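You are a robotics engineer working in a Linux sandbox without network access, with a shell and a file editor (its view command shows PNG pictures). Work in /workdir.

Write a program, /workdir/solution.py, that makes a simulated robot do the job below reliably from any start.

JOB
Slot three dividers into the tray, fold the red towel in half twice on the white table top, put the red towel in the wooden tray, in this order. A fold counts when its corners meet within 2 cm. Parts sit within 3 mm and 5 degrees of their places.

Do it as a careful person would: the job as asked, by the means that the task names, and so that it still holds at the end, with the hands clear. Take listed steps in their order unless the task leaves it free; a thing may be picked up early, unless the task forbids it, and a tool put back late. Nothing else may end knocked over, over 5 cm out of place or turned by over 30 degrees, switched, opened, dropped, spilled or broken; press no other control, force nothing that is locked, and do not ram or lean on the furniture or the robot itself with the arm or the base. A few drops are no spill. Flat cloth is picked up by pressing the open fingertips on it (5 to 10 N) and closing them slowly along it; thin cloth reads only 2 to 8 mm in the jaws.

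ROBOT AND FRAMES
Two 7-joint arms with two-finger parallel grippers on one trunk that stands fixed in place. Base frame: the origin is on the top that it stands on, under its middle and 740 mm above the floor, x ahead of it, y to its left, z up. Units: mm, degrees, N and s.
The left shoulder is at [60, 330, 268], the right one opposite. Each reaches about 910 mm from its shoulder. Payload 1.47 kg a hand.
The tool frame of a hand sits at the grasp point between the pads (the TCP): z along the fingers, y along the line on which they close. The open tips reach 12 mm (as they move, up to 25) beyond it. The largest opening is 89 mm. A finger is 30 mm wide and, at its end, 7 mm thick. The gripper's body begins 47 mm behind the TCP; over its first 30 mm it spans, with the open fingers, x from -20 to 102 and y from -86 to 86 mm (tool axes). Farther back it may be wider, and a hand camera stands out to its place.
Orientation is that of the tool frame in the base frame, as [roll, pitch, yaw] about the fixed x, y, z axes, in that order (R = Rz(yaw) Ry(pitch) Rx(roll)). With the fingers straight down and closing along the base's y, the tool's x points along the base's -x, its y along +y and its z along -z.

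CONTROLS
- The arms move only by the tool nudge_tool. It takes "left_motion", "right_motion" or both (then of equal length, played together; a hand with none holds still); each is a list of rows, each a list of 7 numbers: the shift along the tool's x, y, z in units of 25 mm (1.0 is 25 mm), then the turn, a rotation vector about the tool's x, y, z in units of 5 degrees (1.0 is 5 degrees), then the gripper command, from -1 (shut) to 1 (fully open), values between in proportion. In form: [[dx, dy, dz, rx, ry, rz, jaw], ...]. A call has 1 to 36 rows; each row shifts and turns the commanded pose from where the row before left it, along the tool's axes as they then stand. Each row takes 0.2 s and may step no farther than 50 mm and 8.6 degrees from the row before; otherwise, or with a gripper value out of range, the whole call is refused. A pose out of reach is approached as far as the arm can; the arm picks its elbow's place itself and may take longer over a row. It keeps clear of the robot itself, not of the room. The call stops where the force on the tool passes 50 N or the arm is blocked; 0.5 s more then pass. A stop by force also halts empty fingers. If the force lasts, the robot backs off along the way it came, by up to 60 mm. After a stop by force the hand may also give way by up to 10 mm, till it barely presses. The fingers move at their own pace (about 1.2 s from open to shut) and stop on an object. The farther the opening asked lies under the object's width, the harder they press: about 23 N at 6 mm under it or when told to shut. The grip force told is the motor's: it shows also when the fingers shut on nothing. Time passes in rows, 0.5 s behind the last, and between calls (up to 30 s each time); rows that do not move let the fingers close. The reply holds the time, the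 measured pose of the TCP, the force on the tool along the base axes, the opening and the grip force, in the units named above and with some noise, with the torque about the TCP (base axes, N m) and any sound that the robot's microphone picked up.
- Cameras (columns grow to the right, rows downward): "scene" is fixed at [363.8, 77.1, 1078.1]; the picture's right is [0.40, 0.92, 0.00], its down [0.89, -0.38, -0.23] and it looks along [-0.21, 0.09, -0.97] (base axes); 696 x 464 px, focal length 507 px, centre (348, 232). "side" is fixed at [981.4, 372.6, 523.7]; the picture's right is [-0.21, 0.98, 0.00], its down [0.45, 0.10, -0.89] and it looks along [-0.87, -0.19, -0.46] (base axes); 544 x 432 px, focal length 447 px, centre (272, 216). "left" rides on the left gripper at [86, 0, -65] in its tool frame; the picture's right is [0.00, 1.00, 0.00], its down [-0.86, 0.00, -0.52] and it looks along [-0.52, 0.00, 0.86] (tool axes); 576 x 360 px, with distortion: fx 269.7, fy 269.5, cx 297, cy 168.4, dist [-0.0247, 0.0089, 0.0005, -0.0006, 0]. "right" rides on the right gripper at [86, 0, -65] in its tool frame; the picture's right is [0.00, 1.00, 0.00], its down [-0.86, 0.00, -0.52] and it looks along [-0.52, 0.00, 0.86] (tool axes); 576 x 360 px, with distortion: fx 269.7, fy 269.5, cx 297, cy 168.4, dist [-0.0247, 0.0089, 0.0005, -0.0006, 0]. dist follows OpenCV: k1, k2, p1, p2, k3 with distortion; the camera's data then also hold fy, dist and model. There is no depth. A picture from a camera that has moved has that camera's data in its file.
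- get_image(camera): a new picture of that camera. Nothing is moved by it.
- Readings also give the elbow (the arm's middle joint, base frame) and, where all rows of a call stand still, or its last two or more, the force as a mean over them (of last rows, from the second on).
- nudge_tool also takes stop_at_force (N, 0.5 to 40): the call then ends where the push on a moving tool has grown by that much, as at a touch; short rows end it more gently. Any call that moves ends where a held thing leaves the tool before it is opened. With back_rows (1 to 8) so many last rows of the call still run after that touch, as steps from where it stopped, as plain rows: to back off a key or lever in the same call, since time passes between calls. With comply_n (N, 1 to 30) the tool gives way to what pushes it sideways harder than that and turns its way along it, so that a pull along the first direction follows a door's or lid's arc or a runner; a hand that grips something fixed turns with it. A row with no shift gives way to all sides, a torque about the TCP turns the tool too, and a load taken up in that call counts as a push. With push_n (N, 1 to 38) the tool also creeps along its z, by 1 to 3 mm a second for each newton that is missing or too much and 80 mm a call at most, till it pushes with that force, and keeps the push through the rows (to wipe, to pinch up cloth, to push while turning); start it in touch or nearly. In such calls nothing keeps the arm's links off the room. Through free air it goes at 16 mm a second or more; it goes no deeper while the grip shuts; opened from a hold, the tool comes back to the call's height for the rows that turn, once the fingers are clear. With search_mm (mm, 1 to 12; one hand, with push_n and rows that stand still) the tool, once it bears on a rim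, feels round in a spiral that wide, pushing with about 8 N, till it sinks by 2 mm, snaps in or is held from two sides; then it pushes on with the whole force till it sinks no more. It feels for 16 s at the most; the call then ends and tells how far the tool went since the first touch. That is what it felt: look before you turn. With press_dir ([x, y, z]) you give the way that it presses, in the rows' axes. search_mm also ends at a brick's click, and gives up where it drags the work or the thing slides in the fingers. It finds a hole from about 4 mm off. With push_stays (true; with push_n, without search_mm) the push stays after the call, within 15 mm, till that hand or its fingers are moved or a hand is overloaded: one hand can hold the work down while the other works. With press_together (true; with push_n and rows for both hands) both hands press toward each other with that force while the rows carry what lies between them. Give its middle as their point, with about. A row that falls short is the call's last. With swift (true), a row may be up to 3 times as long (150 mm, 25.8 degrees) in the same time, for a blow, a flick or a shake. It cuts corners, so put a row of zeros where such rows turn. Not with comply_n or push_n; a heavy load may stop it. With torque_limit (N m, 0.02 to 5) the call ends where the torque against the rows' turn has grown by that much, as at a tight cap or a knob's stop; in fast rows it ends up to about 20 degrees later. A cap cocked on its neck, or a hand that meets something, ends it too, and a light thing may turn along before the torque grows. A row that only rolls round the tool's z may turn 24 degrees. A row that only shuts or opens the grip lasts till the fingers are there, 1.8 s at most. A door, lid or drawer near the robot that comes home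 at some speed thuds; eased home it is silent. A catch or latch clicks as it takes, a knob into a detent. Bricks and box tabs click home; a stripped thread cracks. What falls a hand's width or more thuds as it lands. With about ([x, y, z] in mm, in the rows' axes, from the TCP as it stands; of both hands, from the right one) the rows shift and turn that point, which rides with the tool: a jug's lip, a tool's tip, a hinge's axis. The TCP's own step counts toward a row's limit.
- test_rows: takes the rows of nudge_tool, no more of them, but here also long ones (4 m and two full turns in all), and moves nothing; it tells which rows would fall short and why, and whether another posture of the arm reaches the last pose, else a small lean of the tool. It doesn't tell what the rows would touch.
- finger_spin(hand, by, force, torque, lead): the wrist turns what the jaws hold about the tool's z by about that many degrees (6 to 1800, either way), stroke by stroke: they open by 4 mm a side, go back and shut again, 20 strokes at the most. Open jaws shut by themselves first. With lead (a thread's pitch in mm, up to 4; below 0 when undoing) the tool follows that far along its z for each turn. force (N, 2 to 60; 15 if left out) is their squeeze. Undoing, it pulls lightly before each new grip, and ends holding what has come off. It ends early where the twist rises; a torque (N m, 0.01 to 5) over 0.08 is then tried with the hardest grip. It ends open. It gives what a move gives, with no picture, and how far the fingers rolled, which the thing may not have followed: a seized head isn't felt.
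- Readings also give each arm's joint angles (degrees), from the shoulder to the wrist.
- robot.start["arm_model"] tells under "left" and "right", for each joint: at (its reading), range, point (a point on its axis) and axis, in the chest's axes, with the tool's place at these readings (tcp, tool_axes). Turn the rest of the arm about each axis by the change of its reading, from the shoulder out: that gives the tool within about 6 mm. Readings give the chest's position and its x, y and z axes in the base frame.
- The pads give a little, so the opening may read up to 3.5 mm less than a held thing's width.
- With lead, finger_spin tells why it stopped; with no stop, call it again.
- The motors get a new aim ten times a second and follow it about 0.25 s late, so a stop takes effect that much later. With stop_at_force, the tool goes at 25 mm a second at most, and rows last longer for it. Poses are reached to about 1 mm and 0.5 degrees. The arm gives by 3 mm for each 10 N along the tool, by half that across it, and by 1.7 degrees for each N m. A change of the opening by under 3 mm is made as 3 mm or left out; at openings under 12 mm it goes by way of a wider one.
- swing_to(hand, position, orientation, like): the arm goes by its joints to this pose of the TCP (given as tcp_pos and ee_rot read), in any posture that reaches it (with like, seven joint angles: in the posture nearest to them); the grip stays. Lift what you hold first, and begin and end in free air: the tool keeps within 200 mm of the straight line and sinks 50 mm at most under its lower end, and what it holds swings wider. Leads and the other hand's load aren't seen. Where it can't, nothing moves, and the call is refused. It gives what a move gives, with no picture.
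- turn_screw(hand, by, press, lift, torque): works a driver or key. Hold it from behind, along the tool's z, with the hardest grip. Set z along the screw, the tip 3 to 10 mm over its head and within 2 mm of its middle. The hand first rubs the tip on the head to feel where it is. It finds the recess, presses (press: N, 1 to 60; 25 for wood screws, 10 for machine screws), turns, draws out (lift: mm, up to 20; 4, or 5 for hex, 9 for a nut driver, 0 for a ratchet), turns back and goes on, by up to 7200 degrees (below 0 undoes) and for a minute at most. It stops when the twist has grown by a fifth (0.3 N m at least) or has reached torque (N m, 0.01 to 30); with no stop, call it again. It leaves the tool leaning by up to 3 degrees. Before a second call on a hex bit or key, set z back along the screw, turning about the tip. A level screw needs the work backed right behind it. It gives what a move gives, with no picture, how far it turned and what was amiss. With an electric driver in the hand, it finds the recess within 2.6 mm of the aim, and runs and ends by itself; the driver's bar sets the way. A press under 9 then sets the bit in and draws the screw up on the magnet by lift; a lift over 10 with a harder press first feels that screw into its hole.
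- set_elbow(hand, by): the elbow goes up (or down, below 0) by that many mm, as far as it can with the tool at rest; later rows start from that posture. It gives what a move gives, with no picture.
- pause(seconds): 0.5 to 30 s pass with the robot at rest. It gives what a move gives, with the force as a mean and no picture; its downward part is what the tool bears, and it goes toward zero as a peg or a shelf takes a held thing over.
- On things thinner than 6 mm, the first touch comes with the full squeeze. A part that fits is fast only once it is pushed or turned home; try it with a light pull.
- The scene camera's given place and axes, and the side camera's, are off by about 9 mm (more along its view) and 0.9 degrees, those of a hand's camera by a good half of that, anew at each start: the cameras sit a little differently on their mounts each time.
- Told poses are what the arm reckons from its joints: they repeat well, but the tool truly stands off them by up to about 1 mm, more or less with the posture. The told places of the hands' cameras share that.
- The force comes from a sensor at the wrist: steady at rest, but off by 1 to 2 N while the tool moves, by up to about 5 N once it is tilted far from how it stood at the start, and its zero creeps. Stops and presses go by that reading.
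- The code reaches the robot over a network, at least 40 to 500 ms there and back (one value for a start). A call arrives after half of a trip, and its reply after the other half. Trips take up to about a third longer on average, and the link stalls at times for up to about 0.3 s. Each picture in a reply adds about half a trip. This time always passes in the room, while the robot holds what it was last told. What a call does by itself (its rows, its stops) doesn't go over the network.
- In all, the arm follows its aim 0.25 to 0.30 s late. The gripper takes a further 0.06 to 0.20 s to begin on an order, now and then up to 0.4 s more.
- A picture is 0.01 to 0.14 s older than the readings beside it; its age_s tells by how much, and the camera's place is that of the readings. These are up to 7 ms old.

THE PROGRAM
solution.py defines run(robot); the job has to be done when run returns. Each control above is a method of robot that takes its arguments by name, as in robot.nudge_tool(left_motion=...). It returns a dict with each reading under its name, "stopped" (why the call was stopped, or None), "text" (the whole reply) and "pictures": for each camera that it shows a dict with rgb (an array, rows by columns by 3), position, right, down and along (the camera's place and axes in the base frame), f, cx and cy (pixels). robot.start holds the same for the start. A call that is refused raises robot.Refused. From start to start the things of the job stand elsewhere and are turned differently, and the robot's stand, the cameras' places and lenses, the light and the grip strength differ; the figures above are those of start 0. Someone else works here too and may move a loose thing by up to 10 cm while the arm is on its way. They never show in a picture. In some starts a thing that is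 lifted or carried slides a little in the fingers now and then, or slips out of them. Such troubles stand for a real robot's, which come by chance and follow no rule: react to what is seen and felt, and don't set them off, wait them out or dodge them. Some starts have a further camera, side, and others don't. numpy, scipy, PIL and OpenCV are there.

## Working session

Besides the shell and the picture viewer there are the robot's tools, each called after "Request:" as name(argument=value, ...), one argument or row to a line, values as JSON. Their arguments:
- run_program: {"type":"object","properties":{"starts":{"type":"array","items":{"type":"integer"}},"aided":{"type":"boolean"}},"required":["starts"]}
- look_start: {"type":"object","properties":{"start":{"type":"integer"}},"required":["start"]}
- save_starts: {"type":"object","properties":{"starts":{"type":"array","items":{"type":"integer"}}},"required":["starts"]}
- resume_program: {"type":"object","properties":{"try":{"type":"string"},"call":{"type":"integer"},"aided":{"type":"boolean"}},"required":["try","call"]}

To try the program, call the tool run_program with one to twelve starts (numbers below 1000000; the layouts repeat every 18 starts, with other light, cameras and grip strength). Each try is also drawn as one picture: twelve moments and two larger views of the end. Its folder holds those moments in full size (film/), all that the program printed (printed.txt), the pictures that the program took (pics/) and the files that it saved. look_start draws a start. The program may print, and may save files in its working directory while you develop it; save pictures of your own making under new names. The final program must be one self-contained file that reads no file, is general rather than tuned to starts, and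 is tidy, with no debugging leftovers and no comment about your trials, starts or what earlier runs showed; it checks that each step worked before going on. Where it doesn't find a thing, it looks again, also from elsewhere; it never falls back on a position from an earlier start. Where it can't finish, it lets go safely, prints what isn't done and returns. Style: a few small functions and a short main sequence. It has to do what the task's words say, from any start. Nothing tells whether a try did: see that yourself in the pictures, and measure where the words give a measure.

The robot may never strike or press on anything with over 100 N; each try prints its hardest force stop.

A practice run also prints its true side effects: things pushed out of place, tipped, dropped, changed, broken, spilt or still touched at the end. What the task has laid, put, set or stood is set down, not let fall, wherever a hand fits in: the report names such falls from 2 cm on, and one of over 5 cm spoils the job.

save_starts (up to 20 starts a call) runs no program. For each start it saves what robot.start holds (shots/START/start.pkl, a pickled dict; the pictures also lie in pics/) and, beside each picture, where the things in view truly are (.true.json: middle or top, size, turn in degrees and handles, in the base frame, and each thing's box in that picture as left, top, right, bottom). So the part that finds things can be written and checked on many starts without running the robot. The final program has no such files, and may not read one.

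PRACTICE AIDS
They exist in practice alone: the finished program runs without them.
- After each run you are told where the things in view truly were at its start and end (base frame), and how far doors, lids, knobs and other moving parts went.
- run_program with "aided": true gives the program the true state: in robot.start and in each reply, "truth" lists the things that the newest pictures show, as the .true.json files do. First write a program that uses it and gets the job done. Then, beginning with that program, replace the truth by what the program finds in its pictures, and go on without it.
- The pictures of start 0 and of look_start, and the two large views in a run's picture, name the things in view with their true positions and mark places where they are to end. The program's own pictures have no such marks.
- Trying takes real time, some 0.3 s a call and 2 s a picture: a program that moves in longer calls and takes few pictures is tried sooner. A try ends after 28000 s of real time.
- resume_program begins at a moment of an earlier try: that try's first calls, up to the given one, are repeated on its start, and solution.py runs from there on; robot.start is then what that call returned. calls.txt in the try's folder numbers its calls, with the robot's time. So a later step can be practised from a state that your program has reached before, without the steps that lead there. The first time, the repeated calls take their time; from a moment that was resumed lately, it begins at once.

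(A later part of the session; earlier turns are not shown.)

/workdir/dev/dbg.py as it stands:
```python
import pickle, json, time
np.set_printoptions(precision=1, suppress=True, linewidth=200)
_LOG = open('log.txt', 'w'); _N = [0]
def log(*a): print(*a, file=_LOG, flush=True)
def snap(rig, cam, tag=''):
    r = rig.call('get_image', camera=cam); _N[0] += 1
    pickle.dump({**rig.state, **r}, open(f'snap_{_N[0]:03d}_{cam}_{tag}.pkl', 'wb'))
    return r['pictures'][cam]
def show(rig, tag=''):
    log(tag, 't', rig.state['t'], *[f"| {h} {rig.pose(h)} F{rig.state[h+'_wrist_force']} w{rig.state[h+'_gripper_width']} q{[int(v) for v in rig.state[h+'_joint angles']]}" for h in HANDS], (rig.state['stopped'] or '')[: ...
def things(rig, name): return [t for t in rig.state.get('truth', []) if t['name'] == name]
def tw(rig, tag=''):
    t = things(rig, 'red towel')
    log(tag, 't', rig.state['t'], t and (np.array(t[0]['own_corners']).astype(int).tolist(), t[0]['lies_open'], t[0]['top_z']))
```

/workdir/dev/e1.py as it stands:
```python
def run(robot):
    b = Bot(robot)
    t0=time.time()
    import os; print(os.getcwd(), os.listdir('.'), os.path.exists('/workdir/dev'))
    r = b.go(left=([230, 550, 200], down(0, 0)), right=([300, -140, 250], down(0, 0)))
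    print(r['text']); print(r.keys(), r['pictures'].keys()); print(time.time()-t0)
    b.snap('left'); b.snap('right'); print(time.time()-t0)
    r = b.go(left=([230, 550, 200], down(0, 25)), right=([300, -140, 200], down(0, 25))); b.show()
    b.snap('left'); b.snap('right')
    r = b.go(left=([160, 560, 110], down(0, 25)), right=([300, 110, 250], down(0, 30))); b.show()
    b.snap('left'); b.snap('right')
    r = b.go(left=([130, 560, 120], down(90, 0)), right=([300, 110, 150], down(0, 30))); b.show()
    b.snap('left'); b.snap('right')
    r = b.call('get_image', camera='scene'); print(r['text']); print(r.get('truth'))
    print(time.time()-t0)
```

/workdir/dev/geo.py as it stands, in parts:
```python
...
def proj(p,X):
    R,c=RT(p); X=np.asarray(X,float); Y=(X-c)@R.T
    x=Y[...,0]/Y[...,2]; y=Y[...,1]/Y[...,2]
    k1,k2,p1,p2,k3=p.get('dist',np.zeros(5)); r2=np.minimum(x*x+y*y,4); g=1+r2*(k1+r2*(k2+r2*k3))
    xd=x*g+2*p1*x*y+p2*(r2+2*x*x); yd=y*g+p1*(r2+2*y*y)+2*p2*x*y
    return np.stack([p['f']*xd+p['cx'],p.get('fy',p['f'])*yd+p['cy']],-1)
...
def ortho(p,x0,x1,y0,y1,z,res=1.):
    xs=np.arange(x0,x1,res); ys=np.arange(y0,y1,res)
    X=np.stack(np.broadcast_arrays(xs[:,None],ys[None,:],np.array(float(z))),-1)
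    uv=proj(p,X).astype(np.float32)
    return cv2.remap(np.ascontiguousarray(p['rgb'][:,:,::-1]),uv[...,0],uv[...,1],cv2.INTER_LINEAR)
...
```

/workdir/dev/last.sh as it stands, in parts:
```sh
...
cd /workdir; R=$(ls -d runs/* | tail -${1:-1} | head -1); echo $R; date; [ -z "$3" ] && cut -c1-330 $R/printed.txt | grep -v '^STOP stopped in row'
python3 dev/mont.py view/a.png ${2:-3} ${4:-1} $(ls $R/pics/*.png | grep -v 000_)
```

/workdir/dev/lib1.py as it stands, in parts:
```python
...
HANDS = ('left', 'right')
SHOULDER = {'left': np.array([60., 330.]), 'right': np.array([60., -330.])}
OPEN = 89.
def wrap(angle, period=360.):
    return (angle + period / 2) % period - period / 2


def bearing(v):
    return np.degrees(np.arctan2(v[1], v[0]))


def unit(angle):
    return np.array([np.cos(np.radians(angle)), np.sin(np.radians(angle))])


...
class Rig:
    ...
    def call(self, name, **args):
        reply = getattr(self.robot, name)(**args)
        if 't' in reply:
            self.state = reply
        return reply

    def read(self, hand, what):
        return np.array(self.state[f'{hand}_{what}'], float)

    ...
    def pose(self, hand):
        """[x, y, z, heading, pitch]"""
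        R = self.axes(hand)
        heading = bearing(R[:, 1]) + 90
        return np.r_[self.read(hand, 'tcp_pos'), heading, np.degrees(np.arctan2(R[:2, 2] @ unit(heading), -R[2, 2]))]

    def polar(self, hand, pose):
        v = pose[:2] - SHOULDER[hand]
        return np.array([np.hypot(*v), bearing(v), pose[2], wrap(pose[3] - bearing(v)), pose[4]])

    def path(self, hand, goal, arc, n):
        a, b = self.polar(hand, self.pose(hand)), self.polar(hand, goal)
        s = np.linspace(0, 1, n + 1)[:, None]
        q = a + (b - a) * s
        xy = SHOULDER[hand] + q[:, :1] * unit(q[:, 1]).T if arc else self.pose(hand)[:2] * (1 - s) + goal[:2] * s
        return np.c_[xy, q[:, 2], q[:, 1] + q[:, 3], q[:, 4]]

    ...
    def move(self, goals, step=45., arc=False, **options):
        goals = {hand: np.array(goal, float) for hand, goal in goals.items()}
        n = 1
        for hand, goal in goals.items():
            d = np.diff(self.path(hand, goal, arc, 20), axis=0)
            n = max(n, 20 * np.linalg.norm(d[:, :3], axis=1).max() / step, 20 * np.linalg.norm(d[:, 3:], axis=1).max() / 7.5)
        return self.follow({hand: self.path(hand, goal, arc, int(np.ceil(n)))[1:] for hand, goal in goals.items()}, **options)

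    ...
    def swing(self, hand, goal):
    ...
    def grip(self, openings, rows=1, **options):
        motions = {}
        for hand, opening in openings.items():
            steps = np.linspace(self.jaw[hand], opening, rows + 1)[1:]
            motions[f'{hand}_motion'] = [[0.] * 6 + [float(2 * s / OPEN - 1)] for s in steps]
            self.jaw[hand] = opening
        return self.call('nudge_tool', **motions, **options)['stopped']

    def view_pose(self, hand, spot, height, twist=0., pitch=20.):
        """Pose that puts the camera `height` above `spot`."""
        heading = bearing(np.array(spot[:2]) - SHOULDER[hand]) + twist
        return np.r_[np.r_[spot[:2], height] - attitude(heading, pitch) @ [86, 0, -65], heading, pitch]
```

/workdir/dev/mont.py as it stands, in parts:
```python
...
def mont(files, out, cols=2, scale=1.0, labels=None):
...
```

```bash
cd /workdir; cat dev/e7.py; ls runs; cat shots/0/pics/*scene*.true.json | head -100
```

```text
def run(robot):
    g = Rig(robot)
    D = things(g, 'tray divider'); near, far = 'right', 'left'
    for h in HANDS:
        g.swing(h, g.view_pose(h, SHOULDER[h] + [340, 0], 520, 0, 10))
    g.grip({near: 26, far: 26})
    g.swing(near, [150, 50, 90, 23, 0]); show(g)
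    def test(p, h, z):
        P, R = g.read(near, 'tcp_pos'), g.axes(near); rows = []
        for q in ([150, 50, z], [*p[:2], z]):
            Q = attitude(h); q = np.array(q)
            rows.append(np.r_[R.T @ (q - P) / 25, Rotation.from_matrix(R.T @ Q).as_rotvec(degrees=True) / 5, -.45].tolist()); P, R = q, Q
        return robot.test_rows(right_motion=rows)['text'][28:130]
    for az, r, z, j1 in ((10, 470, 440, 45), (10, 470, 440, 80), (10, 470, 440, 130), (-45, 260, 540, 45)):
        pose = np.array([*(SHOULDER[far] + r * unit(az)), z, az, 0]); q = g.posture(far, pose); log(q)
        q[2] = q[0] - j1; q[0] = j1
        try: g.call('swing_to', hand=far, position=pose[:3].tolist(), orientation=Rotation.from_matrix(attitude(*pose[3:])).as_euler('xyz', degrees=True).tolist(), like=q.tolist())
        except robot.Refused as e: log(e)
        show(g)
        for z in (50, 85, 140):
            log(z, test(D[0]['centre'], 23, z))
002_start0
003_start7
004_start12
004_start5
004_start7
005_start3
006_start0
006_start1
006_start10
006_start13
006_start16
006_start17
006_start2
006_start3
006_start4
006_start6
006_start8
006_start9
007_start0
007_start1
007_start13
007_start14
007_start16
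007_start17
007_start2
007_start3
007_start7
007_start8
008_start14
009_start14
{"time_s": 0.0, "things": [{"name": "tray divider", "centre": [280.0, -180.0, 30.0], "size": [198.0, 6.0, 48.0], "yaw": 178.0, "tilt": 0, "foot_top_z": [6.0, 54.0], "box": [195, 314, 235, 409]}, {"name": "tray divider", "centre": [281.0, -140.0, 30.0], "size": [198.0, 6.0, 48.0], "yaw": 178.0, "tilt": 0, "foot_top_z": [6.0, 54.0], "box": [213, 306, 249, 396]}, {"name": "tray divider", "centre": [282.0, -100.0, 30.0], "size": [198.0, 6.0, 48.0], "yaw": 178.0, "tilt": 0, "foot_top_z": [6.0, 54.0], "box": [232, 299, 261, 369]}, {"name": "red towel", "centre": [234.0, 113.0, 22.0], "corners": [[70.0, 68.0, 1.0], [234.0, -25.0, 17.0], [349.0, 187.0, 27.0], [249.0, 229.0, 1.0]], "top_z": 71.0, "own_corners": [[336.0, 174.0, 1.0], [249.0, 229.0, 1.0], [83.0, 60.0, 1.0], [291.0, 15.0, 1.0]], "lies_open": 0.28, "box": [272, 223, 398, 325]}, {"name": "white table top", "top": [100.0, 200.0, 0.0], "size": [1280.0, 680.0], "yaw": 90.0}, {"name": "wooden tray", "top": [274.0, 550.0, 6.0], "size": [200.0, 255.0], "yaw": 90.0}, {"name": "wooden tray", "centre": [222.0, 550.0, 20.0], "size": [216.0, 376.0, 40.0], "yaw": 90.0, "tilt": 0, "foot_top_z": [0.0, 40.0], "box": [432, 115, 596, 294]}, {"name": "slotted block", "centre": [281.0, -140.0, 11.0], "size": [80.0, 120.0, 22.0], "yaw": 178.0, "tilt": 0, "foot_top_z": [0.0, 22.0], "box": [201, 323, 269, 383]}]}
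```

View /workdir/start0/pics/000_scene.png

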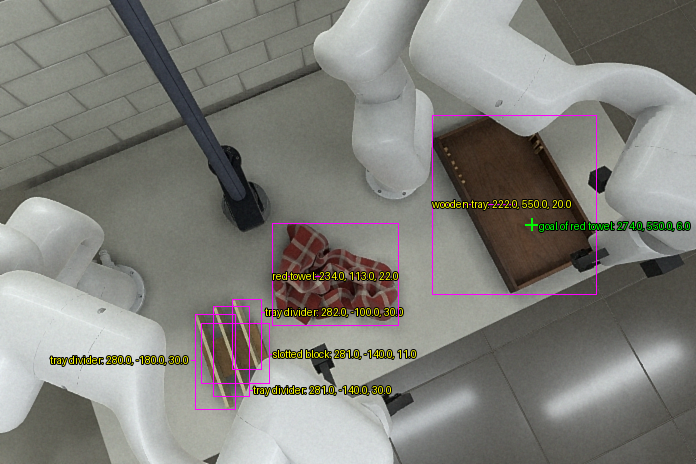

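```bash
cd /workdir; cat dev/e5.py; ls runs/005_start3 runs/006_start3; python3 - <<'E'
import pickle,json,glob
for s in range(18):
    t=json.load(open(glob.glob(f'shots/{s}/pics/*scene*.true.json')[0]))['things']
    for x in t:
        if x['name']=='red towel': print(s,x['centre'],x['own_corners'],x['lies_open'],x['top_z'])
E
```

```text
def run(robot):
    g = Rig(robot)
    tray = np.array([t for t in things(g, 'wooden tray') if 'centre' in t][0]['centre'])
    towel = np.array(things(g, 'red towel')[0]['centre'])
    blk = np.mean([t['centre'] for t in things(g, 'tray divider')], 0)
    near, far = HANDS if tray[1] > 0 else HANDS[::-1]
    sg = np.sign(tray[1])
    g.move({h: g.view_pose(h, SHOULDER[h] + [340, 0], 520, 0, 10) for h in HANDS}, arc=True); show(g)
    for h in HANDS: snap(g, h, 'survey')
    g.move({far: g.view_pose(far, towel, 330, 0, 22), near: g.view_pose(near, tray + [60, 0, 0], 420, 0, 10)}, arc=True); show(g)
    snap(g, far, 'towel'); snap(g, near, 'tray')
    g.move({far: g.view_pose(far, SHOULDER[far] + [340, 0], 520, 0, 10)}, arc=True)
    g.move({near: g.view_pose(near, blk, 260, 0, 22)}, arc=True); show(g)
    snap(g, near, 'block')
runs/005_start3:
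calls.txt
film
film.png
log.txt
pics
printed.txt
solution.py

runs/006_start3:
calls.txt
film
film.png
log.txt
pics
printed.txt
snap_001_left_survey.pkl
snap_002_right_survey.pkl
snap_003_right_towel.pkl
snap_004_left_tray.pkl
snap_005_left_block.pkl
solution.py
0 [234.0, 113.0, 22.0] [[336.0, 174.0, 1.0], [249.0, 229.0, 1.0], [83.0, 60.0, 1.0], [291.0, 15.0, 1.0]] 0.28 71.0
1 [175.0, -136.0, 20.0] [[95.0, -208.0, 1.0], [210.0, -229.0, 1.0], [315.0, -55.0, 1.0], [97.0, 13.0, 1.0]] 0.31 61.0
2 [188.0, -98.0, 20.0] [[94.0, -147.0, 5.0], [196.0, -199.0, 1.0], [335.0, -49.0, 1.0], [130.0, -23.0, 3.0]] 0.25 69.0
3 [214.0, 59.0, 20.0] [[311.0, 133.0, 1.0], [210.0, 167.0, 1.0], [68.0, -6.0, 1.0], [228.0, -105.0, 1.0]] 0.3 72.0
4 [282.0, -118.0, 19.0] [[170.0, -180.0, 14.0], [279.0, -217.0, 1.0], [411.0, -76.0, 1.0], [257.0, 4.0, 1.0]] 0.23 67.0
5 [281.0, -111.0, 21.0] [[197.0, -195.0, 1.0], [283.0, -211.0, 1.0], [407.0, -25.0, 1.0], [284.0, 44.0, 1.0]] 0.25 62.0
6 [271.0, -126.0, 20.0] [[185.0, -196.0, 1.0], [287.0, -238.0, 3.0], [398.0, -54.0, 1.0], [226.0, -36.0, 1.0]] 0.22 66.0
7 [226.0, -143.0, 21.0] [[142.0, -225.0, 3.0], [247.0, -241.0, 1.0], [345.0, -54.0, 1.0], [189.0, 11.0, 1.0]] 0.26 68.0
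8 [210.0, 162.0, 20.0] [[270.0, 258.0, 1.0], [165.0, 260.0, 3.0], [83.0, 53.0, 1.0], [297.0, 104.0, 1.0]] 0.28 69.0
9 [235.0, 147.0, 19.0] [[316.0, 213.0, 1.0], [206.0, 245.0, 1.0], [103.0, 62.0, 1.0], [262.0, 0.0, 1.0]] 0.27 65.0
10 [234.0, 74.0, 20.0] [[328.0, 141.0, 1.0], [240.0, 188.0, 23.0], [83.0, 20.0, 1.0], [293.0, -11.0, 3.0]] 0.26 66.0
11 [187.0, -97.0, 21.0] [[101.0, -170.0, 5.0], [229.0, -180.0, 1.0], [333.0, -39.0, 1.0], [150.0, 49.0, 1.0]] 0.26 71.0
12 [256.0, -124.0, 19.0] [[168.0, -205.0, 1.0], [268.0, -232.0, 1.0], [390.0, -51.0, 1.0], [231.0, 59.0, 1.0]] 0.3 66.0
13 [181.0, 156.0, 20.0] [[283.0, 217.0, 1.0], [199.0, 269.0, 1.0], [53.0, 121.0, 1.0], [138.0, 0.0, 1.0]] 0.26 71.0
14 [225.0, -77.0, 20.0] [[122.0, -147.0, 1.0], [220.0, -180.0, 4.0], [356.0, -34.0, 1.0], [181.0, 56.0, 1.0]] 0.29 67.0
15 [183.0, -121.0, 21.0] [[96.0, -210.0, 1.0], [177.0, -236.0, 2.0], [313.0, -33.0, 1.0], [109.0, 19.0, 1.0]] 0.31 78.0
16 [237.0, -160.0, 19.0] [[176.0, -231.0, 1.0], [275.0, -259.0, 1.0], [335.0, -42.0, 1.0], [170.0, -8.0, 1.0]] 0.27 58.0
17 [182.0, 146.0, 20.0] [[288.0, 191.0, 1.0], [175.0, 245.0, 1.0], [37.0, 114.0, 1.0], [213.0, 84.0, 42.0]] 0.26 67.0
```

```bash
cd /workdir; cat > /tmp/v.py <<'E'
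import sys; sys.path.insert(0,'dev')
from geo import *; from mont import mont
ims=[];labs=[]
for f in sorted(glob.glob('runs/006_start*/snap_003*')):
    s=pickle.load(open(f,'rb')); cam=list(s['pictures'])[0]; p=s['pictures'][cam]
    t=[x for x in s['truth'] if x['name']=='red towel'][0]
    c=t['centre']
    x0,y0=c[0]-220,c[1]-220
    im=ortho(p,x0,x0+440,y0,y0+440,5,1.)
    for i,k in enumerate(t['own_corners']):
        cv2.circle(im,(int(k[1]-y0),int(k[0]-x0)),4,(0,255,0),1); cv2.putText(im,str(i),(int(k[1]-y0)+5,int(k[0]-x0)),0,.5,(255,0,0),1)
    ims.append(im); labs.append(f.split('/')[1])
mont(ims,'view/a.png',4,1,labs)
E
python3 /tmp/v.py
```

```text
(no output)
```

View /workdir/view/a.png

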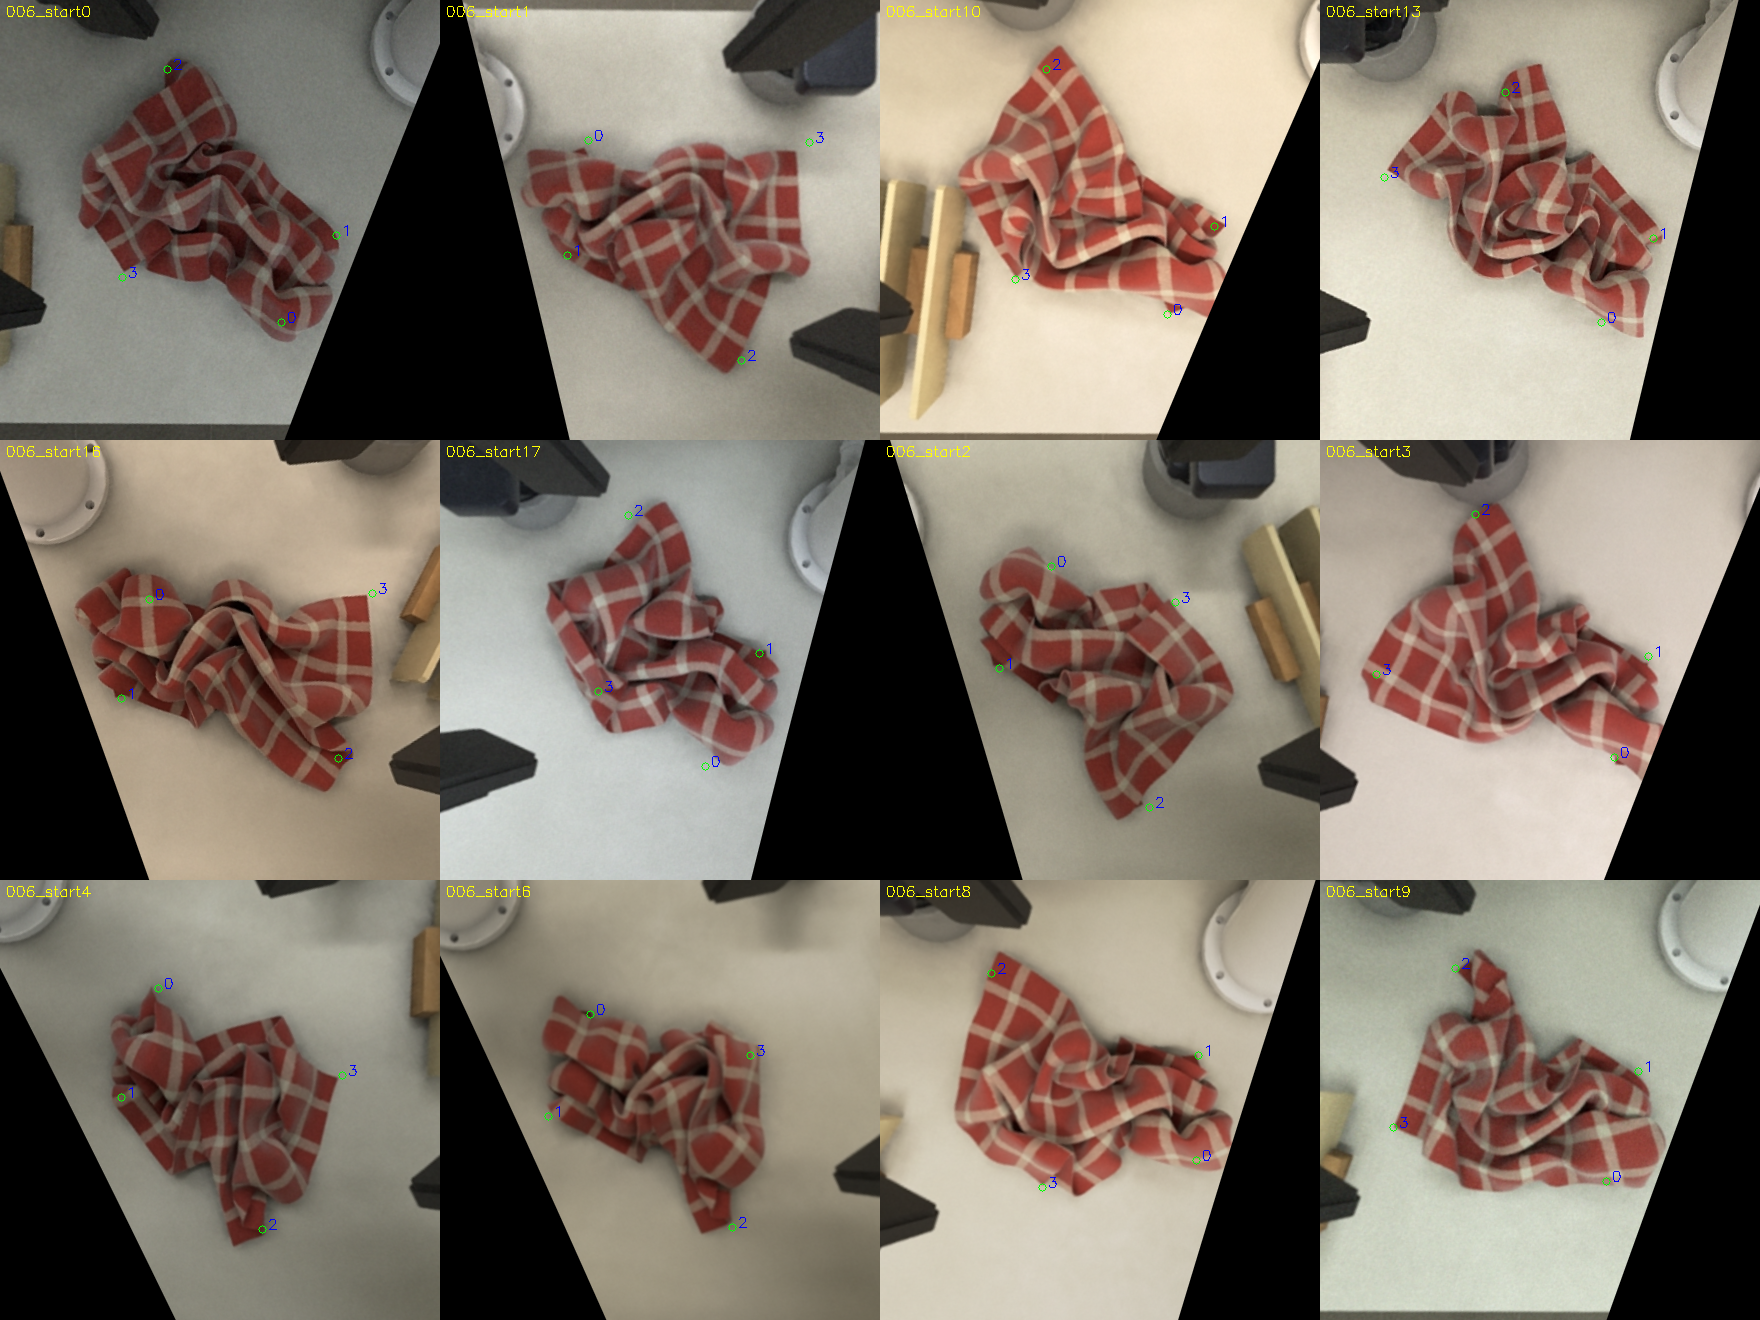

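```bash
cd /workdir; cat > dev/vis0.py <<'E'

def project(pic, points):
    Y = (points - np.array(pic['position'])) @ np.array([pic['right'], pic['down'], pic['along']]).T
    depth = np.maximum(Y[..., 2], 1e-3)
    x, y = Y[..., 0] / depth, Y[..., 1] / depth
    k1, k2, p1, p2, _ = pic.get('dist', np.zeros(5))
    r2 = np.minimum(x * x + y * y, 4)
    g = 1 + r2 * (k1 + r2 * k2)
    return np.stack([pic['f'] * (x * g + 2 * p1 * x * y + p2 * (r2 + 2 * x * x)) + pic['cx'],
                     pic.get('fy', pic['f']) * (y * g + p1 * (r2 + 2 * y * y) + 2 * p2 * x * y) + pic['cy']], -1)


X0, Y0 = -50, -600
def plan_view(pic, z=2.):
    grid = np.stack(np.broadcast_arrays(np.arange(X0, 700.)[:, None], np.arange(Y0, 600.)[None], np.array(z)), -1)
    uv = project(pic, grid).astype(np.float32)
    return cv2.remap(pic['rgb'], uv[..., 0], uv[..., 1], cv2.INTER_LINEAR)


def towel_outline(pic):
    im = plan_view(pic)
    L = np.log(cv2.GaussianBlur(im, (0, 0), 1.) + 8.)
    red, yel = L[..., 0] - L[..., 1], L[..., 1] - L[..., 2]
    bright = L.sum(2) > np.percentile(L.sum(2)[im.sum(2) > 0], 60)
    red, yel = red - np.median(red[bright]), yel - np.median(yel[bright])
    mask = (red - yel > .35).astype(np.uint8)
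    mask = cv2.morphologyEx(mask, cv2.MORPH_CLOSE, cv2.getStructuringElement(cv2.MORPH_ELLIPSE, (19, 19)))
    c = max(cv2.findContours(mask, cv2.RETR_EXTERNAL, cv2.CHAIN_APPROX_NONE)[0], key=cv2.contourArea)
    return c[:, 0, ::-1] + np.array([X0, Y0], float)


def tip_of(outline, point, reach=35):
    near = outline[np.linalg.norm(outline - point, axis=1) < reach]
    return point, bearing(near.mean(0) - point)


def heading_for(hand, xy, closing):
    azimuth = bearing(xy - SHOULDER[hand])
    return azimuth + wrap(closing + 90 - azimuth, 180)


def pinch(g, hand, xy, closing, span=36, force=6):
    heading = heading_for(hand, xy, closing)
    g.jaw[hand] = span
    g.swing(hand, [*xy, 130, heading, 0])
    g.move({hand: [*xy, 34, heading, 0]}, step=25)
    g.move({hand: [*xy, 16, heading, 0]}, step=3, stop_at_force=4); show(g, 'touch')
    g.grip({hand: 0}, 12, push_n=force); show(g, 'pinched')
    return g.read(hand, 'gripper_width')


def release(g, hand):
    g.grip({hand: 40})
    p = g.pose(hand); p[2] += 80
    g.move({hand: p})


def park(g, hand):
    g.swing(hand, g.view_pose(hand, SHOULDER[hand] + [340, 0], 520, 0, 10))
E
cat > dev/e8.py <<'E'
def run(robot):
    g = Rig(robot)
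    sg = np.sign([t for t in things(g, 'wooden tray') if 'centre' in t][0]['centre'][1])
    near, far = HANDS if sg > 0 else HANDS[::-1]
    for h in HANDS: park(g, h)
    def look(hand, spot, tag, height=430):
        g.grip({hand: OPEN}); g.swing(hand, g.view_pose(hand, spot, height, 0, 25))
        pic = snap(g, hand, tag); tw(g, tag)
        return towel_outline(pic)
    def pause(s): g.call('pause', seconds=s)
    def hang_and_lay(hand, a, b, tag):
        p = g.pose(hand); tw_ = g.polar(hand, p)[3]
        p[2] = 300; g.move({hand: p}, step=30)
        hd = bearing(a - SHOULDER[hand]) + tw_
        g.move({hand: [*a, 540, hd, 0]}, step=25, arc=True); pause(2); show(g, 'hang'); snap(g, 'scene', tag + 'hang'); tw(g, 'hang')
        t = things(g, 'red towel')[0]
        low = min(c[2] for c in t['own_corners'])
        top = 540 - low - 10
        g.move({hand: [*a, top, hd, 0]}, step=20)
        g.move({hand: [*b, 34, bearing(b - SHOULDER[hand]) + tw_, 0]}, step=20); show(g, 'laid')
    o = look(far, [230, sg * 120], 'heap')
    park(g, far)
    tip = o[np.linalg.norm(o - o.mean(0), axis=1).argmax()]
    tip, inward = tip_of(o, tip)
    ends = {near: np.array([330, sg * 400.]), far: np.array([330, sg * -20.])}
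    first = far if np.linalg.norm(tip - SHOULDER[far]) < 650 and np.linalg.norm(tip - SHOULDER[near]) > 200 else near
    if np.linalg.norm(tip - SHOULDER[near]) > 240: first = near
    other = lambda h: HANDS[h == 'left']
    pinch(g, first, tip + 22 * unit(inward), inward)
    hand = first
    for k in range(2):
        oth = other(hand)
        g.swing(oth, [*(SHOULDER[oth] + 400 * unit(35 * np.sign(SHOULDER[oth][1]))), 400, 35 * np.sign(SHOULDER[oth][1]), 0])
        a = ends[oth].copy(); a[1] = np.clip(a[1] * sg, -20, 300) * sg
        hang_and_lay(hand, a, ends[hand], f'l{k}')
        o = look(oth, ends[oth] + [-40, 0], f'laid{k}', 380)
        d = ends[oth] - ends[hand]
        tip, inward = tip_of(o, o[(o @ d).argmax()])
        log('tip', tip, inward)
        if k == 0:
            release(g, hand); park(g, hand)
        pinch(g, oth, tip + 22 * unit(inward), inward)
        hand = oth
    mid = np.array([330, sg * 190.])
    def both(x, half, z, **o):
        return g.move({h: [x, mid[1] + half * np.sign(SHOULDER[h][1]), z, g.pose(h)[3], 0] for h in HANDS}, **o)
    both(330, 190, 350, step=25); show(g, 'up')
    both(330, 270, 350, step=4, stop_at_force=3); show(g, 'stretched'); snap(g, 'scene', 'diag'); tw(g, 'diag')
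    half = abs(g.pose('left')[1] - g.pose('right')[1]) / 2 - 8
    both(260, half, 330, step=20); pause(1.5)
    both(260, half, 250, step=20)
    both(420, half, 90, step=20)
    both(425, half - 15, 45, step=20); show(g, 'down')
    for h in HANDS: release(g, h)
    park(g, near)
    look(far, [280, sg * 150], 'diaglaid', 480)
E
cat dev/lib1.py dev/dbg.py dev/vis0.py dev/e8.py > solution.py
```

```text
(no output)
```

Request:
run_program(
  starts=[1,4,6,12,13,17],
  aided=true,
)

```text
start 1: the program crashed; ended at 13 s after 7 calls; force stops 0; side effects: none; picture: runs/010_start1/film.png
truly, at the start (base frame, mm): tray divider middle [252.0, 208.0, 30.0], turned -15.0 degrees; tray divider middle [242.0, 169.0, 30.0], turned -15.0 degrees; tray divider middle [232.0, 130.0, 30.0], turned -15.0 degrees; red towel middle [175.0, -136.0, 20.0], its own corners [[95.0, -208.0, 1.0], [210.0, -229.0, 1.0], [315.0, -55.0, 1.0], [97.0, 13.0, 1.0]], 31% lying open; white table top top [300.0, -200.0, 0.0], turned -90.0 degrees; wooden tray top [126.0, -550.0, 6.0], turned -90.0 degrees; slotted block middle [242.0, 169.0, 11.0], turned -15.0 degrees; wooden tray middle [178.0, -550.0, 20.0], turned -90.0 degrees
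truly, at the end (base frame, mm): tray divider middle [252.0, 208.0, 30.0], turned -15.0 degrees; tray divider middle [242.0, 169.0, 30.0], turned -15.0 degrees; tray divider middle [232.0, 130.0, 30.0], turned -15.0 degrees; red towel middle [175.0, -136.0, 20.0], its own corners [[95.0, -208.0, 1.0], [210.0, -229.0, 1.0], [315.0, -55.0, 1.0], [97.0, 13.0, 1.0]], 31% lying open; white table top top [300.0, -200.0, 0.0], turned -90.0 degrees; wooden tray top [126.0, -550.0, 6.0], turned -90.0 degrees
Traceback (most recent call last):
  File "solution.py", line 227, in run
    pinch(g, first, tip + 22 * unit(inward), inward)
    ~~~~~^^^^^^^^^^^^^^^^^^^^^^^^^^^^^^^^^^^^^^^^^^^
  File "solution.py", line 184, in pinch
    g.swing(hand, [*xy, 130, heading, 0])
    ~~~~~~~^^^^^^^^^^^^^^^^^^^^^^^^^^^^^^
  File "solution.py", line 109, in swing
    stopped = self.call('swing_to', hand=hand, position=pose[:3].tolist(), orientation=angles.tolist(),
              ~~~~~~~~~^^^^^^^^^^^^^^^^^^^^^^^^^^^^^^^^^^^^^^^^^^^^^^^^^^^^^^^^^^^^^^^^^^^^^^^^^^^^^^^^
  File "solution.py", line 34, in call
    reply = getattr(self.robot, name)(**args)
Refused: it found no way there; nothing moved

start 4: the program ran to its end; ended at 137 s after 58 calls; force stops 0; side effects: none; picture: runs/010_start4/film.png
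truly, at the start (base frame, mm): tray divider middle [161.0, 178.0, 30.0], turned -3.0 degrees; tray divider middle [159.0, 138.0, 30.0], turned -3.0 degrees; tray divider middle [157.0, 98.0, 30.0], turned -3.0 degrees; red towel middle [282.0, -118.0, 19.0], its own corners [[170.0, -180.0, 14.0], [279.0, -217.0, 1.0], [411.0, -76.0, 1.0], [257.0, 4.0, 1.0]], 23% lying open; white table top top [300.0, -200.0, 0.0], turned -90.0 degrees; wooden tray top [126.0, -550.0, 6.0], turned -90.0 degrees; wooden tray middle [178.0, -550.0, 20.0], turned -90.0 degrees; slotted block middle [159.0, 138.0, 11.0], turned -3.0 degrees
truly, at the end (base frame, mm): tray divider middle [161.0, 178.0, 30.0], turned -3.0 degrees; tray divider middle [159.0, 138.0, 30.0], turned -3.0 degrees; tray divider middle [157.0, 98.0, 30.0], turned -3.0 degrees; red towel middle [405.0, -195.0, 8.0], its own corners [[388.0, -354.0, 15.0], [284.0, -355.0, 1.0], [435.0, -43.0, 1.0], [320.0, -50.0, 4.0]], 51% lying open; white table top top [300.0, -200.0, 0.0], turned -90.0 degrees; wooden tray top [126.0, -550.0, 6.0], turned -90.0 degrees

start 6: the program ran to its end; ended at 140 s after 58 calls; force stops 0; side effects: none; picture: runs/010_start6/film.png
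truly, at the start (base frame, mm): tray divider middle [153.0, 223.0, 30.0], turned 21.0 degrees; tray divider middle [167.0, 185.0, 30.0], turned 21.0 degrees; tray divider middle [182.0, 148.0, 30.0], turned 21.0 degrees; red towel middle [271.0, -126.0, 20.0], its own corners [[185.0, -196.0, 1.0], [287.0, -238.0, 3.0], [398.0, -54.0, 1.0], [226.0, -36.0, 1.0]], 22% lying open; white table top top [300.0, -200.0, 0.0], turned -90.0 degrees; wooden tray top [126.0, -550.0, 6.0], turned -90.0 degrees; wooden tray middle [178.0, -550.0, 20.0], turned -90.0 degrees
truly, at the end (base frame, mm): tray divider middle [153.0, 223.0, 30.0], turned 21.0 degrees; tray divider middle [167.0, 185.0, 30.0], turned 21.0 degrees; tray divider middle [182.0, 148.0, 30.0], turned 21.0 degrees; red towel middle [300.0, 48.0, 13.0], its own corners [[282.0, -155.0, 3.0], [383.0, 90.0, 1.0], [398.0, 108.0, 6.0], [247.0, 141.0, 1.0]], 29% lying open; white table top top [300.0, -200.0, 0.0], turned -90.0 degrees; wooden tray top [126.0, -550.0, 6.0], turned -90.0 degrees

start 12: the program ran to its end; ended at 161 s after 60 calls; force stops 0; side effects: none; picture: runs/010_start12/film.png
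truly, at the start (base frame, mm): tray divider middle [264.0, 251.0, 30.0], turned -23.0 degrees; tray divider middle [248.0, 214.0, 30.0], turned -23.0 degrees; tray divider middle [233.0, 177.0, 30.0], turned -23.0 degrees; red towel middle [256.0, -124.0, 19.0], its own corners [[168.0, -205.0, 1.0], [268.0, -232.0, 1.0], [390.0, -51.0, 1.0], [231.0, 59.0, 1.0]], 30% lying open; white table top top [300.0, -200.0, 0.0], turned -90.0 degrees; wooden tray top [126.0, -550.0, 6.0], turned -90.0 degrees; slotted block middle [248.0, 214.0, 11.0], turned -23.0 degrees; wooden tray middle [178.0, -550.0, 20.0], turned -90.0 degrees
truly, at the end (base frame, mm): tray divider middle [264.0, 251.0, 30.0], turned -23.0 degrees; tray divider middle [248.0, 214.0, 30.0], turned -23.0 degrees; tray divider middle [233.0, 177.0, 30.0], turned -23.0 degrees; red towel middle [309.0, 24.0, 11.0], its own corners [[335.0, -97.0, 3.0], [321.0, -157.0, 1.0], [270.0, 77.0, 1.0], [436.0, 51.0, 30.0]], 36% lying open; white table top top [300.0, -200.0, 0.0], turned -90.0 degrees; wooden tray top [126.0, -550.0, 6.0], turned -90.0 degrees

start 13: the program ran to its end; ended at 145 s after 60 calls; force stops 0; side effects: pressed on utility half wall with the arm or base; picture: runs/010_start13/film.png
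truly, at the start (base frame, mm): tray divider middle [318.0, -179.0, 30.0], turned -177.0 degrees; tray divider middle [315.0, -139.0, 30.0], turned -177.0 degrees; tray divider middle [313.0, -99.0, 30.0], turned -177.0 degrees; red towel middle [181.0, 156.0, 20.0], its own corners [[283.0, 217.0, 1.0], [199.0, 269.0, 1.0], [53.0, 121.0, 1.0], [138.0, 0.0, 1.0]], 26% lying open; white table top top [100.0, 200.0, 0.0], turned 90.0 degrees; wooden tray top [274.0, 550.0, 6.0], turned 90.0 degrees; wooden tray middle [222.0, 550.0, 20.0], turned 90.0 degrees; slotted block middle [315.0, -139.0, 11.0], turned -177.0 degrees
truly, at the end (base frame, mm): tray divider middle [318.0, -179.0, 30.0], turned -177.0 degrees; tray divider middle [315.0, -139.0, 30.0], turned -177.0 degrees; tray divider middle [313.0, -99.0, 30.0], turned -177.0 degrees; red towel middle [326.0, 435.0, 26.0], its own corners [[296.0, 300.0, 18.0], [325.0, 502.0, 7.0], [376.0, 368.0, 2.0], [242.0, 519.0, 11.0]], 25% lying open; white table top top [100.0, 200.0, 0.0], turned 90.0 degrees; wooden tray top [260.0, 561.0, 6.0], turned 91.0 degrees; slotted block middle [315.0, -139.0, 11.0], turned -177.0 degrees

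start 17: the program ran to its end; ended at 142 s after 59 calls; force stops 1, the hardest at 50 N; side effects: pressed on utility half wall with the arm or base; picture: runs/010_start17/film.png
truly, at the start (base frame, mm): tray divider middle [301.0, -268.0, 30.0], turned 165.0 degrees; tray divider middle [312.0, -229.0, 30.0], turned 165.0 degrees; tray divider middle [322.0, -191.0, 30.0], turned 165.0 degrees; red towel middle [182.0, 146.0, 20.0], its own corners [[288.0, 191.0, 1.0], [175.0, 245.0, 1.0], [37.0, 114.0, 1.0], [213.0, 84.0, 42.0]], 26% lying open; white table top top [100.0, 200.0, 0.0], turned 90.0 degrees; wooden tray top [274.0, 550.0, 6.0], turned 90.0 degrees; wooden tray middle [222.0, 550.0, 20.0], turned 90.0 degrees; slotted block middle [312.0, -229.0, 11.0], turned 165.0 degrees
truly, at the end (base frame, mm): tray divider middle [301.0, -268.0, 30.0], turned 165.0 degrees; tray divider middle [312.0, -229.0, 30.0], turned 165.0 degrees; tray divider middle [322.0, -191.0, 30.0], turned 165.0 degrees; red towel middle [317.0, -37.0, 18.0], its own corners [[438.0, -70.0, 1.0], [309.0, -143.0, 1.0], [384.0, 167.0, 1.0], [300.0, -21.0, 1.0]], 26% lying open; white table top top [100.0, 200.0, 0.0], turned 90.0 degrees; wooden tray top [274.0, 551.0, 6.0], turned 90.0 degrees
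```

```bash
cd /workdir; cat > dev/sv.py <<'E'
# montage of snaps of a run: sv.py run [cols] [pattern]
import sys; sys.path.insert(0,'/workdir/dev')
from geo import *; from mont import mont
runs=sorted(glob.glob('/workdir/runs/'+sys.argv[1])); cols=int(sys.argv[2]); pats=sys.argv[3].split(',') if len(sys.argv)>3 else ['']
sc=float(sys.argv[4]) if len(sys.argv)>4 else 1
ims=[];labs=[]
for r in runs:
  for f in sorted(glob.glob(r+'/snap_*')):
    if not any(p in f.split('/')[-1] for p in pats): continue
    s=pickle.load(open(f,'rb')); cam=list(s['pictures'])[0]; p=s['pictures'][cam]
    im=p['rgb'][:,:,::-1].copy()
    im=np.clip(im*(200/np.percentile(im,90)),0,255).astype(np.uint8)
    if cam=='scene': im=cv2.resize(im,None,fx=.78,fy=.78,interpolation=cv2.INTER_AREA)
    for t in s.get('truth',[]):
        if t['name']=='red towel':
            for i,k in enumerate(t['own_corners']):
                u,v=(proj(p,k)*(.78 if cam=='scene' else 1)).astype(int); cv2.circle(im,(int(u),int(v)),4,(0,255,0),1); cv2.putText(im,str(i),(int(u)+5,int(v)),0,.5,(255,0,0),1)
    ims.append(im); labs.append(r.split('_')[-1]+' '+f.split('/')[-1][5:-4])
mont(ims,'/workdir/view/a.png',cols,sc,labs)
E
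python3 dev/sv.py '010_start[46]' 3 hang,laid,diag; cut -c1-260 runs/010_start4/log.txt;  cut -c1-260 runs/010_start6/log.txt
```

```text
heap t 10.9 ([[170, -180, 14], [279, -217, 1], [411, -76, 1], [257, 4, 1]], 0.23, 67.0)
touch t 20.1 | left [326.1 330.1 440.7   0.1  10. ] F[0.2, 0.2, 0.2] w88.8 q[0, -44, 0, 120, 0, 93, 0] | right [ 216.6 -203.    30.6  -30.1   -0.2] F[-0.4, -0.1, 2.1] w36.0 q[88, -63, -77, 176, -75, 63, 114] stopped in row 4 (right hand): the force on the tool
pinched t 24.0 | left [326.1 330.1 440.7   0.1  10. ] F[0.1, 0.4, 0.1] w88.8 q[0, -44, 0, 120, 0, 93, 0] | right [ 217.2 -202.8   31.2  -30.    -0. ] F[-0.3, -0.5, 1.0] w10.3 q[88, -63, -77, 176, -76, 63, 114] stopped in row 8 (right hand): the held thing left
hang t 35.8 | left [387.6 558.4 399.6  34.9   0.1] F[0.3, 0.0, 0.3] w88.8 q[-34, -13, 0, 103, 0, 90, 0] | right [330.   21.3 539.9 -16.4  -0.1] F[-0.3, -0.3, -0.6] w2.9 q[92, 22, -71, 44, 26, 125, 54] 
hang t 35.8 ([[273, 47, 545], [233, 9, 276], [382, -17, 85], [293, 12, 148]], 0.11, 545.0)
laid t 44.9 | left [387.5 558.5 399.6  34.9   0.1] F[0.5, -0.1, 0.2] w88.8 q[-34, -13, 0, 103, 0, 90, 0] | right [ 327.3 -399.8   35.6  -84.1   -0.1] F[-0.3, 0.1, 0.4] w2.9 q[116, 18, -122, 166, 34, 27, 45] 
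laid0 t 50.4 ([[338, -337, 38], [233, -259, 1], [416, -108, 1], [272, -81, 1]], 0.37, 39.0)
tip [469. -61.] -114.57803539660352
touch t 63.4 | left [460.1 -81.9  28.7 -24.6   0.3] F[0.4, 0.1, 2.1] w36.0 q[44, 34, 1, 103, -1, 41, 22] | right [ 326.7 -329.9  441.3   -0.1   10. ] F[0.0, -0.3, -0.3] w39.6 q[0, -44, 0, 120, 0, 93, 0] stopped in row 5 (left hand): the force on the tool chang
pinched t 72.2 | left [459.4 -81.7  28.4 -24.8   0.3] F[-0.4, -0.7, 5.5] w2.4 q[43, 34, 2, 103, -1, 41, 21] | right [ 326.7 -329.9  441.3   -0.1   10. ] F[0.0, -0.3, -0.2] w39.6 q[0, -44, 0, 120, 0, 93, 0] 
hang t 81.7 | left [ 424.4 -164.6  385.3  -32.5    0.2] F[0.2, -0.2, -0.4] w1.9 q[52, 45, 4, 23, -3, 111, 22] | right [ 387.2 -559.7  399.9  -35.     0.1] F[0.0, 0.0, 0.0] w39.6 q[-34, -13, 0, 103, 0, 90, 0] 
hang t 81.7 ([[332, -247, 3], [291, -197, 1], [487, -190, 281], [444, -106, 229]], 0.18, 377.0)
laid t 88.2 | left [330.8  20.4  32.5 -27.9  -0.1] F[0.2, 0.0, 0.4] w1.9 q[48, 10, 0, 141, 0, 28, 21] | right [ 387.3 -559.5  399.9  -35.     0.1] F[0.0, 0.1, 0.0] w39.6 q[-34, -13, 0, 103, 0, 90, 0] 
laid1 t 92.5 ([[333, -257, 7], [291, -197, 1], [396, -56, 18], [352, -4, 1]], 0.28, 44.0)
tip [ 371. -290.] 79.2562129290191
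touch t 98.8 | left [330.5  20.   33.  -27.9   0. ] F[0.3, -0.3, 0.3] w1.9 q[48, 10, 0, 141, 0, 28, 21] | right [ 375.9 -268.5   28.1  -10.8   -0.1] F[0.0, -0.4, 1.9] w36.0 q[10, -1, 1, 159, 0, 22, 21] stopped in row 5 (right hand): the force on the tool chang
pinched t 109.3 | left [330.6  20.   33.  -27.9   0. ] F[0.3, -0.2, 0.2] w1.9 q[48, 10, 0, 141, 0, 28, 21] | right [ 376.3 -268.4   29.   -10.8    0.3] F[0.6, -0.4, 4.9] w4.8 q[10, -1, 1, 159, 0, 22, 22] 
up t 112.9 | left [329.3   0.  349.7 -27.9   0. ] F[0.7, -0.6, 0.0] w2.4 q[46, -10, 3, 107, 0, 82, 22] | right [ 330.5 -380.2  346.3  -10.8   -0.1] F[0.0, 1.1, -0.4] w4.3 q[1, -40, -8, 131, -4, 88, 6] 
stretched t 114.9 | left [328.9  12.7 350.2 -27.8   0.3] F[0.8, -5.2, -0.1] w2.9 q[45, -12, 3, 110, 0, 82, 21] | right [ 330.8 -393.3  347.6  -10.7   -0.6] F[-0.6, 5.1, -0.3] w4.0 q[1, -39, -9, 130, -6, 88, 4] stopped in row 6 (right hand): the force on the to
diag t 114.9 ([[295, -404, 324], [344, -340, 103], [407, 23, 238], [317, -57, 199]], 0.14, 342.0)
down t 125.3 | left [424.8  -9.9  44.3 -27.8   0. ] F[0.6, -0.2, 0.1] w1.9 q[40, 21, 2, 122, -1, 36, 16] | right [ 424.1 -369.5   45.8  -10.9   -0.1] F[0.2, 0.0, 0.1] w3.6 q[5, 1, -11, 150, 0, 27, 4] 
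diaglaid t 136.9 ([[388, -354, 15], [284, -355, 1], [435, -43, 1], [320, -50, 4]], 0.51, 56.0)
heap t 11.1 ([[185, -196, 1], [287, -238, 3], [398, -54, 1], [226, -36, 1]], 0.22, 66.0)
touch t 20.1 | left [326.5 330.  441.   -0.   10.2] F[0.2, -0.1, 0.5] w88.9 q[0, -44, 0, 120, 0, 93, 0] | right [ 192.2 -215.5   32.5  117.4   -0. ] F[0.0, -0.2, 0.6] w35.9 q[85, -99, -88, 180, -88, 99, -31] 
pinched t 27.2 | left [326.5 330.  441.   -0.   10.2] F[0.2, 0.0, 0.4] w88.9 q[0, -44, 0, 120, 0, 93, 0] | right [ 192.2 -215.2   28.1  117.3    0. ] F[-0.4, -0.3, 2.4] w3.1 q[85, -98, -90, 180, -89, 98, -30] stopped in row 11 (right hand): the held thing left
hang t 40.5 | left [387.7 558.5 400.5  34.7   0. ] F[0.0, 0.1, -0.1] w88.9 q[-34, -13, 0, 102, 0, 90, 0] | right [330.1  18.9 540.3 128.8   0.2] F[-0.1, -0.1, -0.4] w2.0 q[72, 12, -27, 47, 6, 120, -80] 
hang t 40.5 ([[316, 32, 494], [370, -6, 212], [343, 55, 51], [284, 3, 186]], 0.11, 518.0)
laid t 49.8 | left [387.7 558.3 400.5  34.7   0.1] F[0.1, 0.0, 0.0] w88.9 q[-34, -13, 0, 102, 0, 90, 0] | right [ 329.3 -401.2   34.5   61.5   -0.1] F[0.0, 0.8, 2.8] w2.0 q[42, -21, -67, 165, -43, 30, -45] 
laid0 t 55.5 ([[341, -380, 1], [297, -239, 1], [346, -3, 1], [326, -161, 1]], 0.33, 36.0)
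tip [376.  13.] -120.35720719854592
touch t 66.9 | left [365.2  -5.5  27.  -30.4  -0. ] F[0.1, -0.1, 1.3] w36.3 q[46, 17, 0, 132, 0, 30, 17] | right [ 326.4 -330.1  441.1    0.1   10.2] F[-0.2, -0.1, 0.0] w40.2 q[0, -44, 0, 120, 0, 93, 0] stopped in row 5 (left hand): the force on the tool chang
pinched t 70.8 | left [365.4  -6.6  27.3 -30.3   0.4] F[-0.2, 0.1, 6.0] w2.0 q[47, 17, 0, 132, 0, 29, 17] | right [ 326.4 -330.2  441.2    0.1   10.2] F[-0.2, -0.2, 0.1] w40.2 q[0, -44, 0, 120, 0, 93, 0] 
hang t 82.3 | left [ 365.9 -163.   429.3  -40.7    0.1] F[-0.2, -0.1, -0.3] w2.0 q[55, 38, 7, 27, -5, 114, 19] | right [ 387.7 -558.5  399.9  -34.9   -0.1] F[0.0, 0.0, 0.1] w40.2 q[-35, -13, 0, 102, 0, 90, 0] 
hang t 82.3 ([[301, -281, 20], [433, -109, 1], [397, -166, 361], [385, -196, 178]], 0.13, 413.0)
laid t 89.2 | left [329.1  19.7  33.5 -31.5  -0.2] F[0.4, -0.1, 0.4] w1.6 q[47, 10, 1, 141, 0, 28, 17] | right [ 387.7 -558.4  399.9  -34.9   -0.1] F[-0.1, 0.0, 0.0] w40.2 q[-35, -13, 0, 102, 0, 90, 0] 
laid1 t 94.5 ([[304, -276, 22], [432, -106, 1], [300, -23, 36], [412, -4, 21]], 0.25, 61.0)
tip [ 322. -289.] 79.02478633149121
touch t 100.9 | left [329.   19.5  33.7 -31.5  -0.1] F[0.2, 0.2, 0.4] w1.6 q[47, 10, 1, 141, 0, 28, 17] | right [ 327.7 -267.1   28.1  -10.9    0.2] F[-0.4, -0.3, 1.7] w35.5 q[12, -9, 1, 168, 0, 21, 23] stopped in row 5 (right hand): the force on the tool chan
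pinched t 107.0 | left [329.   19.4  33.7 -31.5  -0.1] F[0.2, 0.0, 0.3] w1.6 q[47, 10, 1, 141, 0, 28, 17] | right [ 327.8 -266.6   27.1  -11.     0.1] F[0.1, 0.5, 6.3] w0.0 q[12, -9, 1, 168, 0, 20, 24] 
up t 110.7 | left [330.2   0.4 349.8 -31.5  -0.2] F[-0.1, 0.1, -0.8] w1.6 q[46, -10, 4, 107, 0, 82, 18] | right [ 329.  -381.   348.2  -11.1    0.1] F[-0.1, -0.1, 0.2] w0.0 q[2, -40, -8, 131, -5, 88, 7] 
stretched t 115.5 | left [330.7  79.8 350.  -31.5  -0.1] F[0.0, -0.2, -0.5] w1.6 q[45, -21, -2, 117, 0, 83, 12] | right [ 330.1 -460.6  349.8  -11.1   -0. ] F[0.0, 0.0, 0.2] w0.0 q[0, -36, -17, 127, -10, 87, -2] 
diag t 115.5 ([[278, -156, 3], [412, 23, 1], [361, 73, 282], [357, 90, 108]], 0.2, 334.0)
down t 126.6 | left [424.5  56.9  44.7 -31.7  -0. ] F[-0.3, 0.2, 0.1] w1.6 q[39, 15, -2, 131, 1, 33, 4] | right [ 424.9 -436.9   44.8  -11.     0. ] F[0.0, 0.0, 0.1] w0.0 q[9, 4, -25, 147, 4, 28, -8] 
diaglaid t 139.3 ([[282, -155, 3], [383, 90, 1], [398, 108, 6], [247, 141, 1]], 0.29, 58.0)
```

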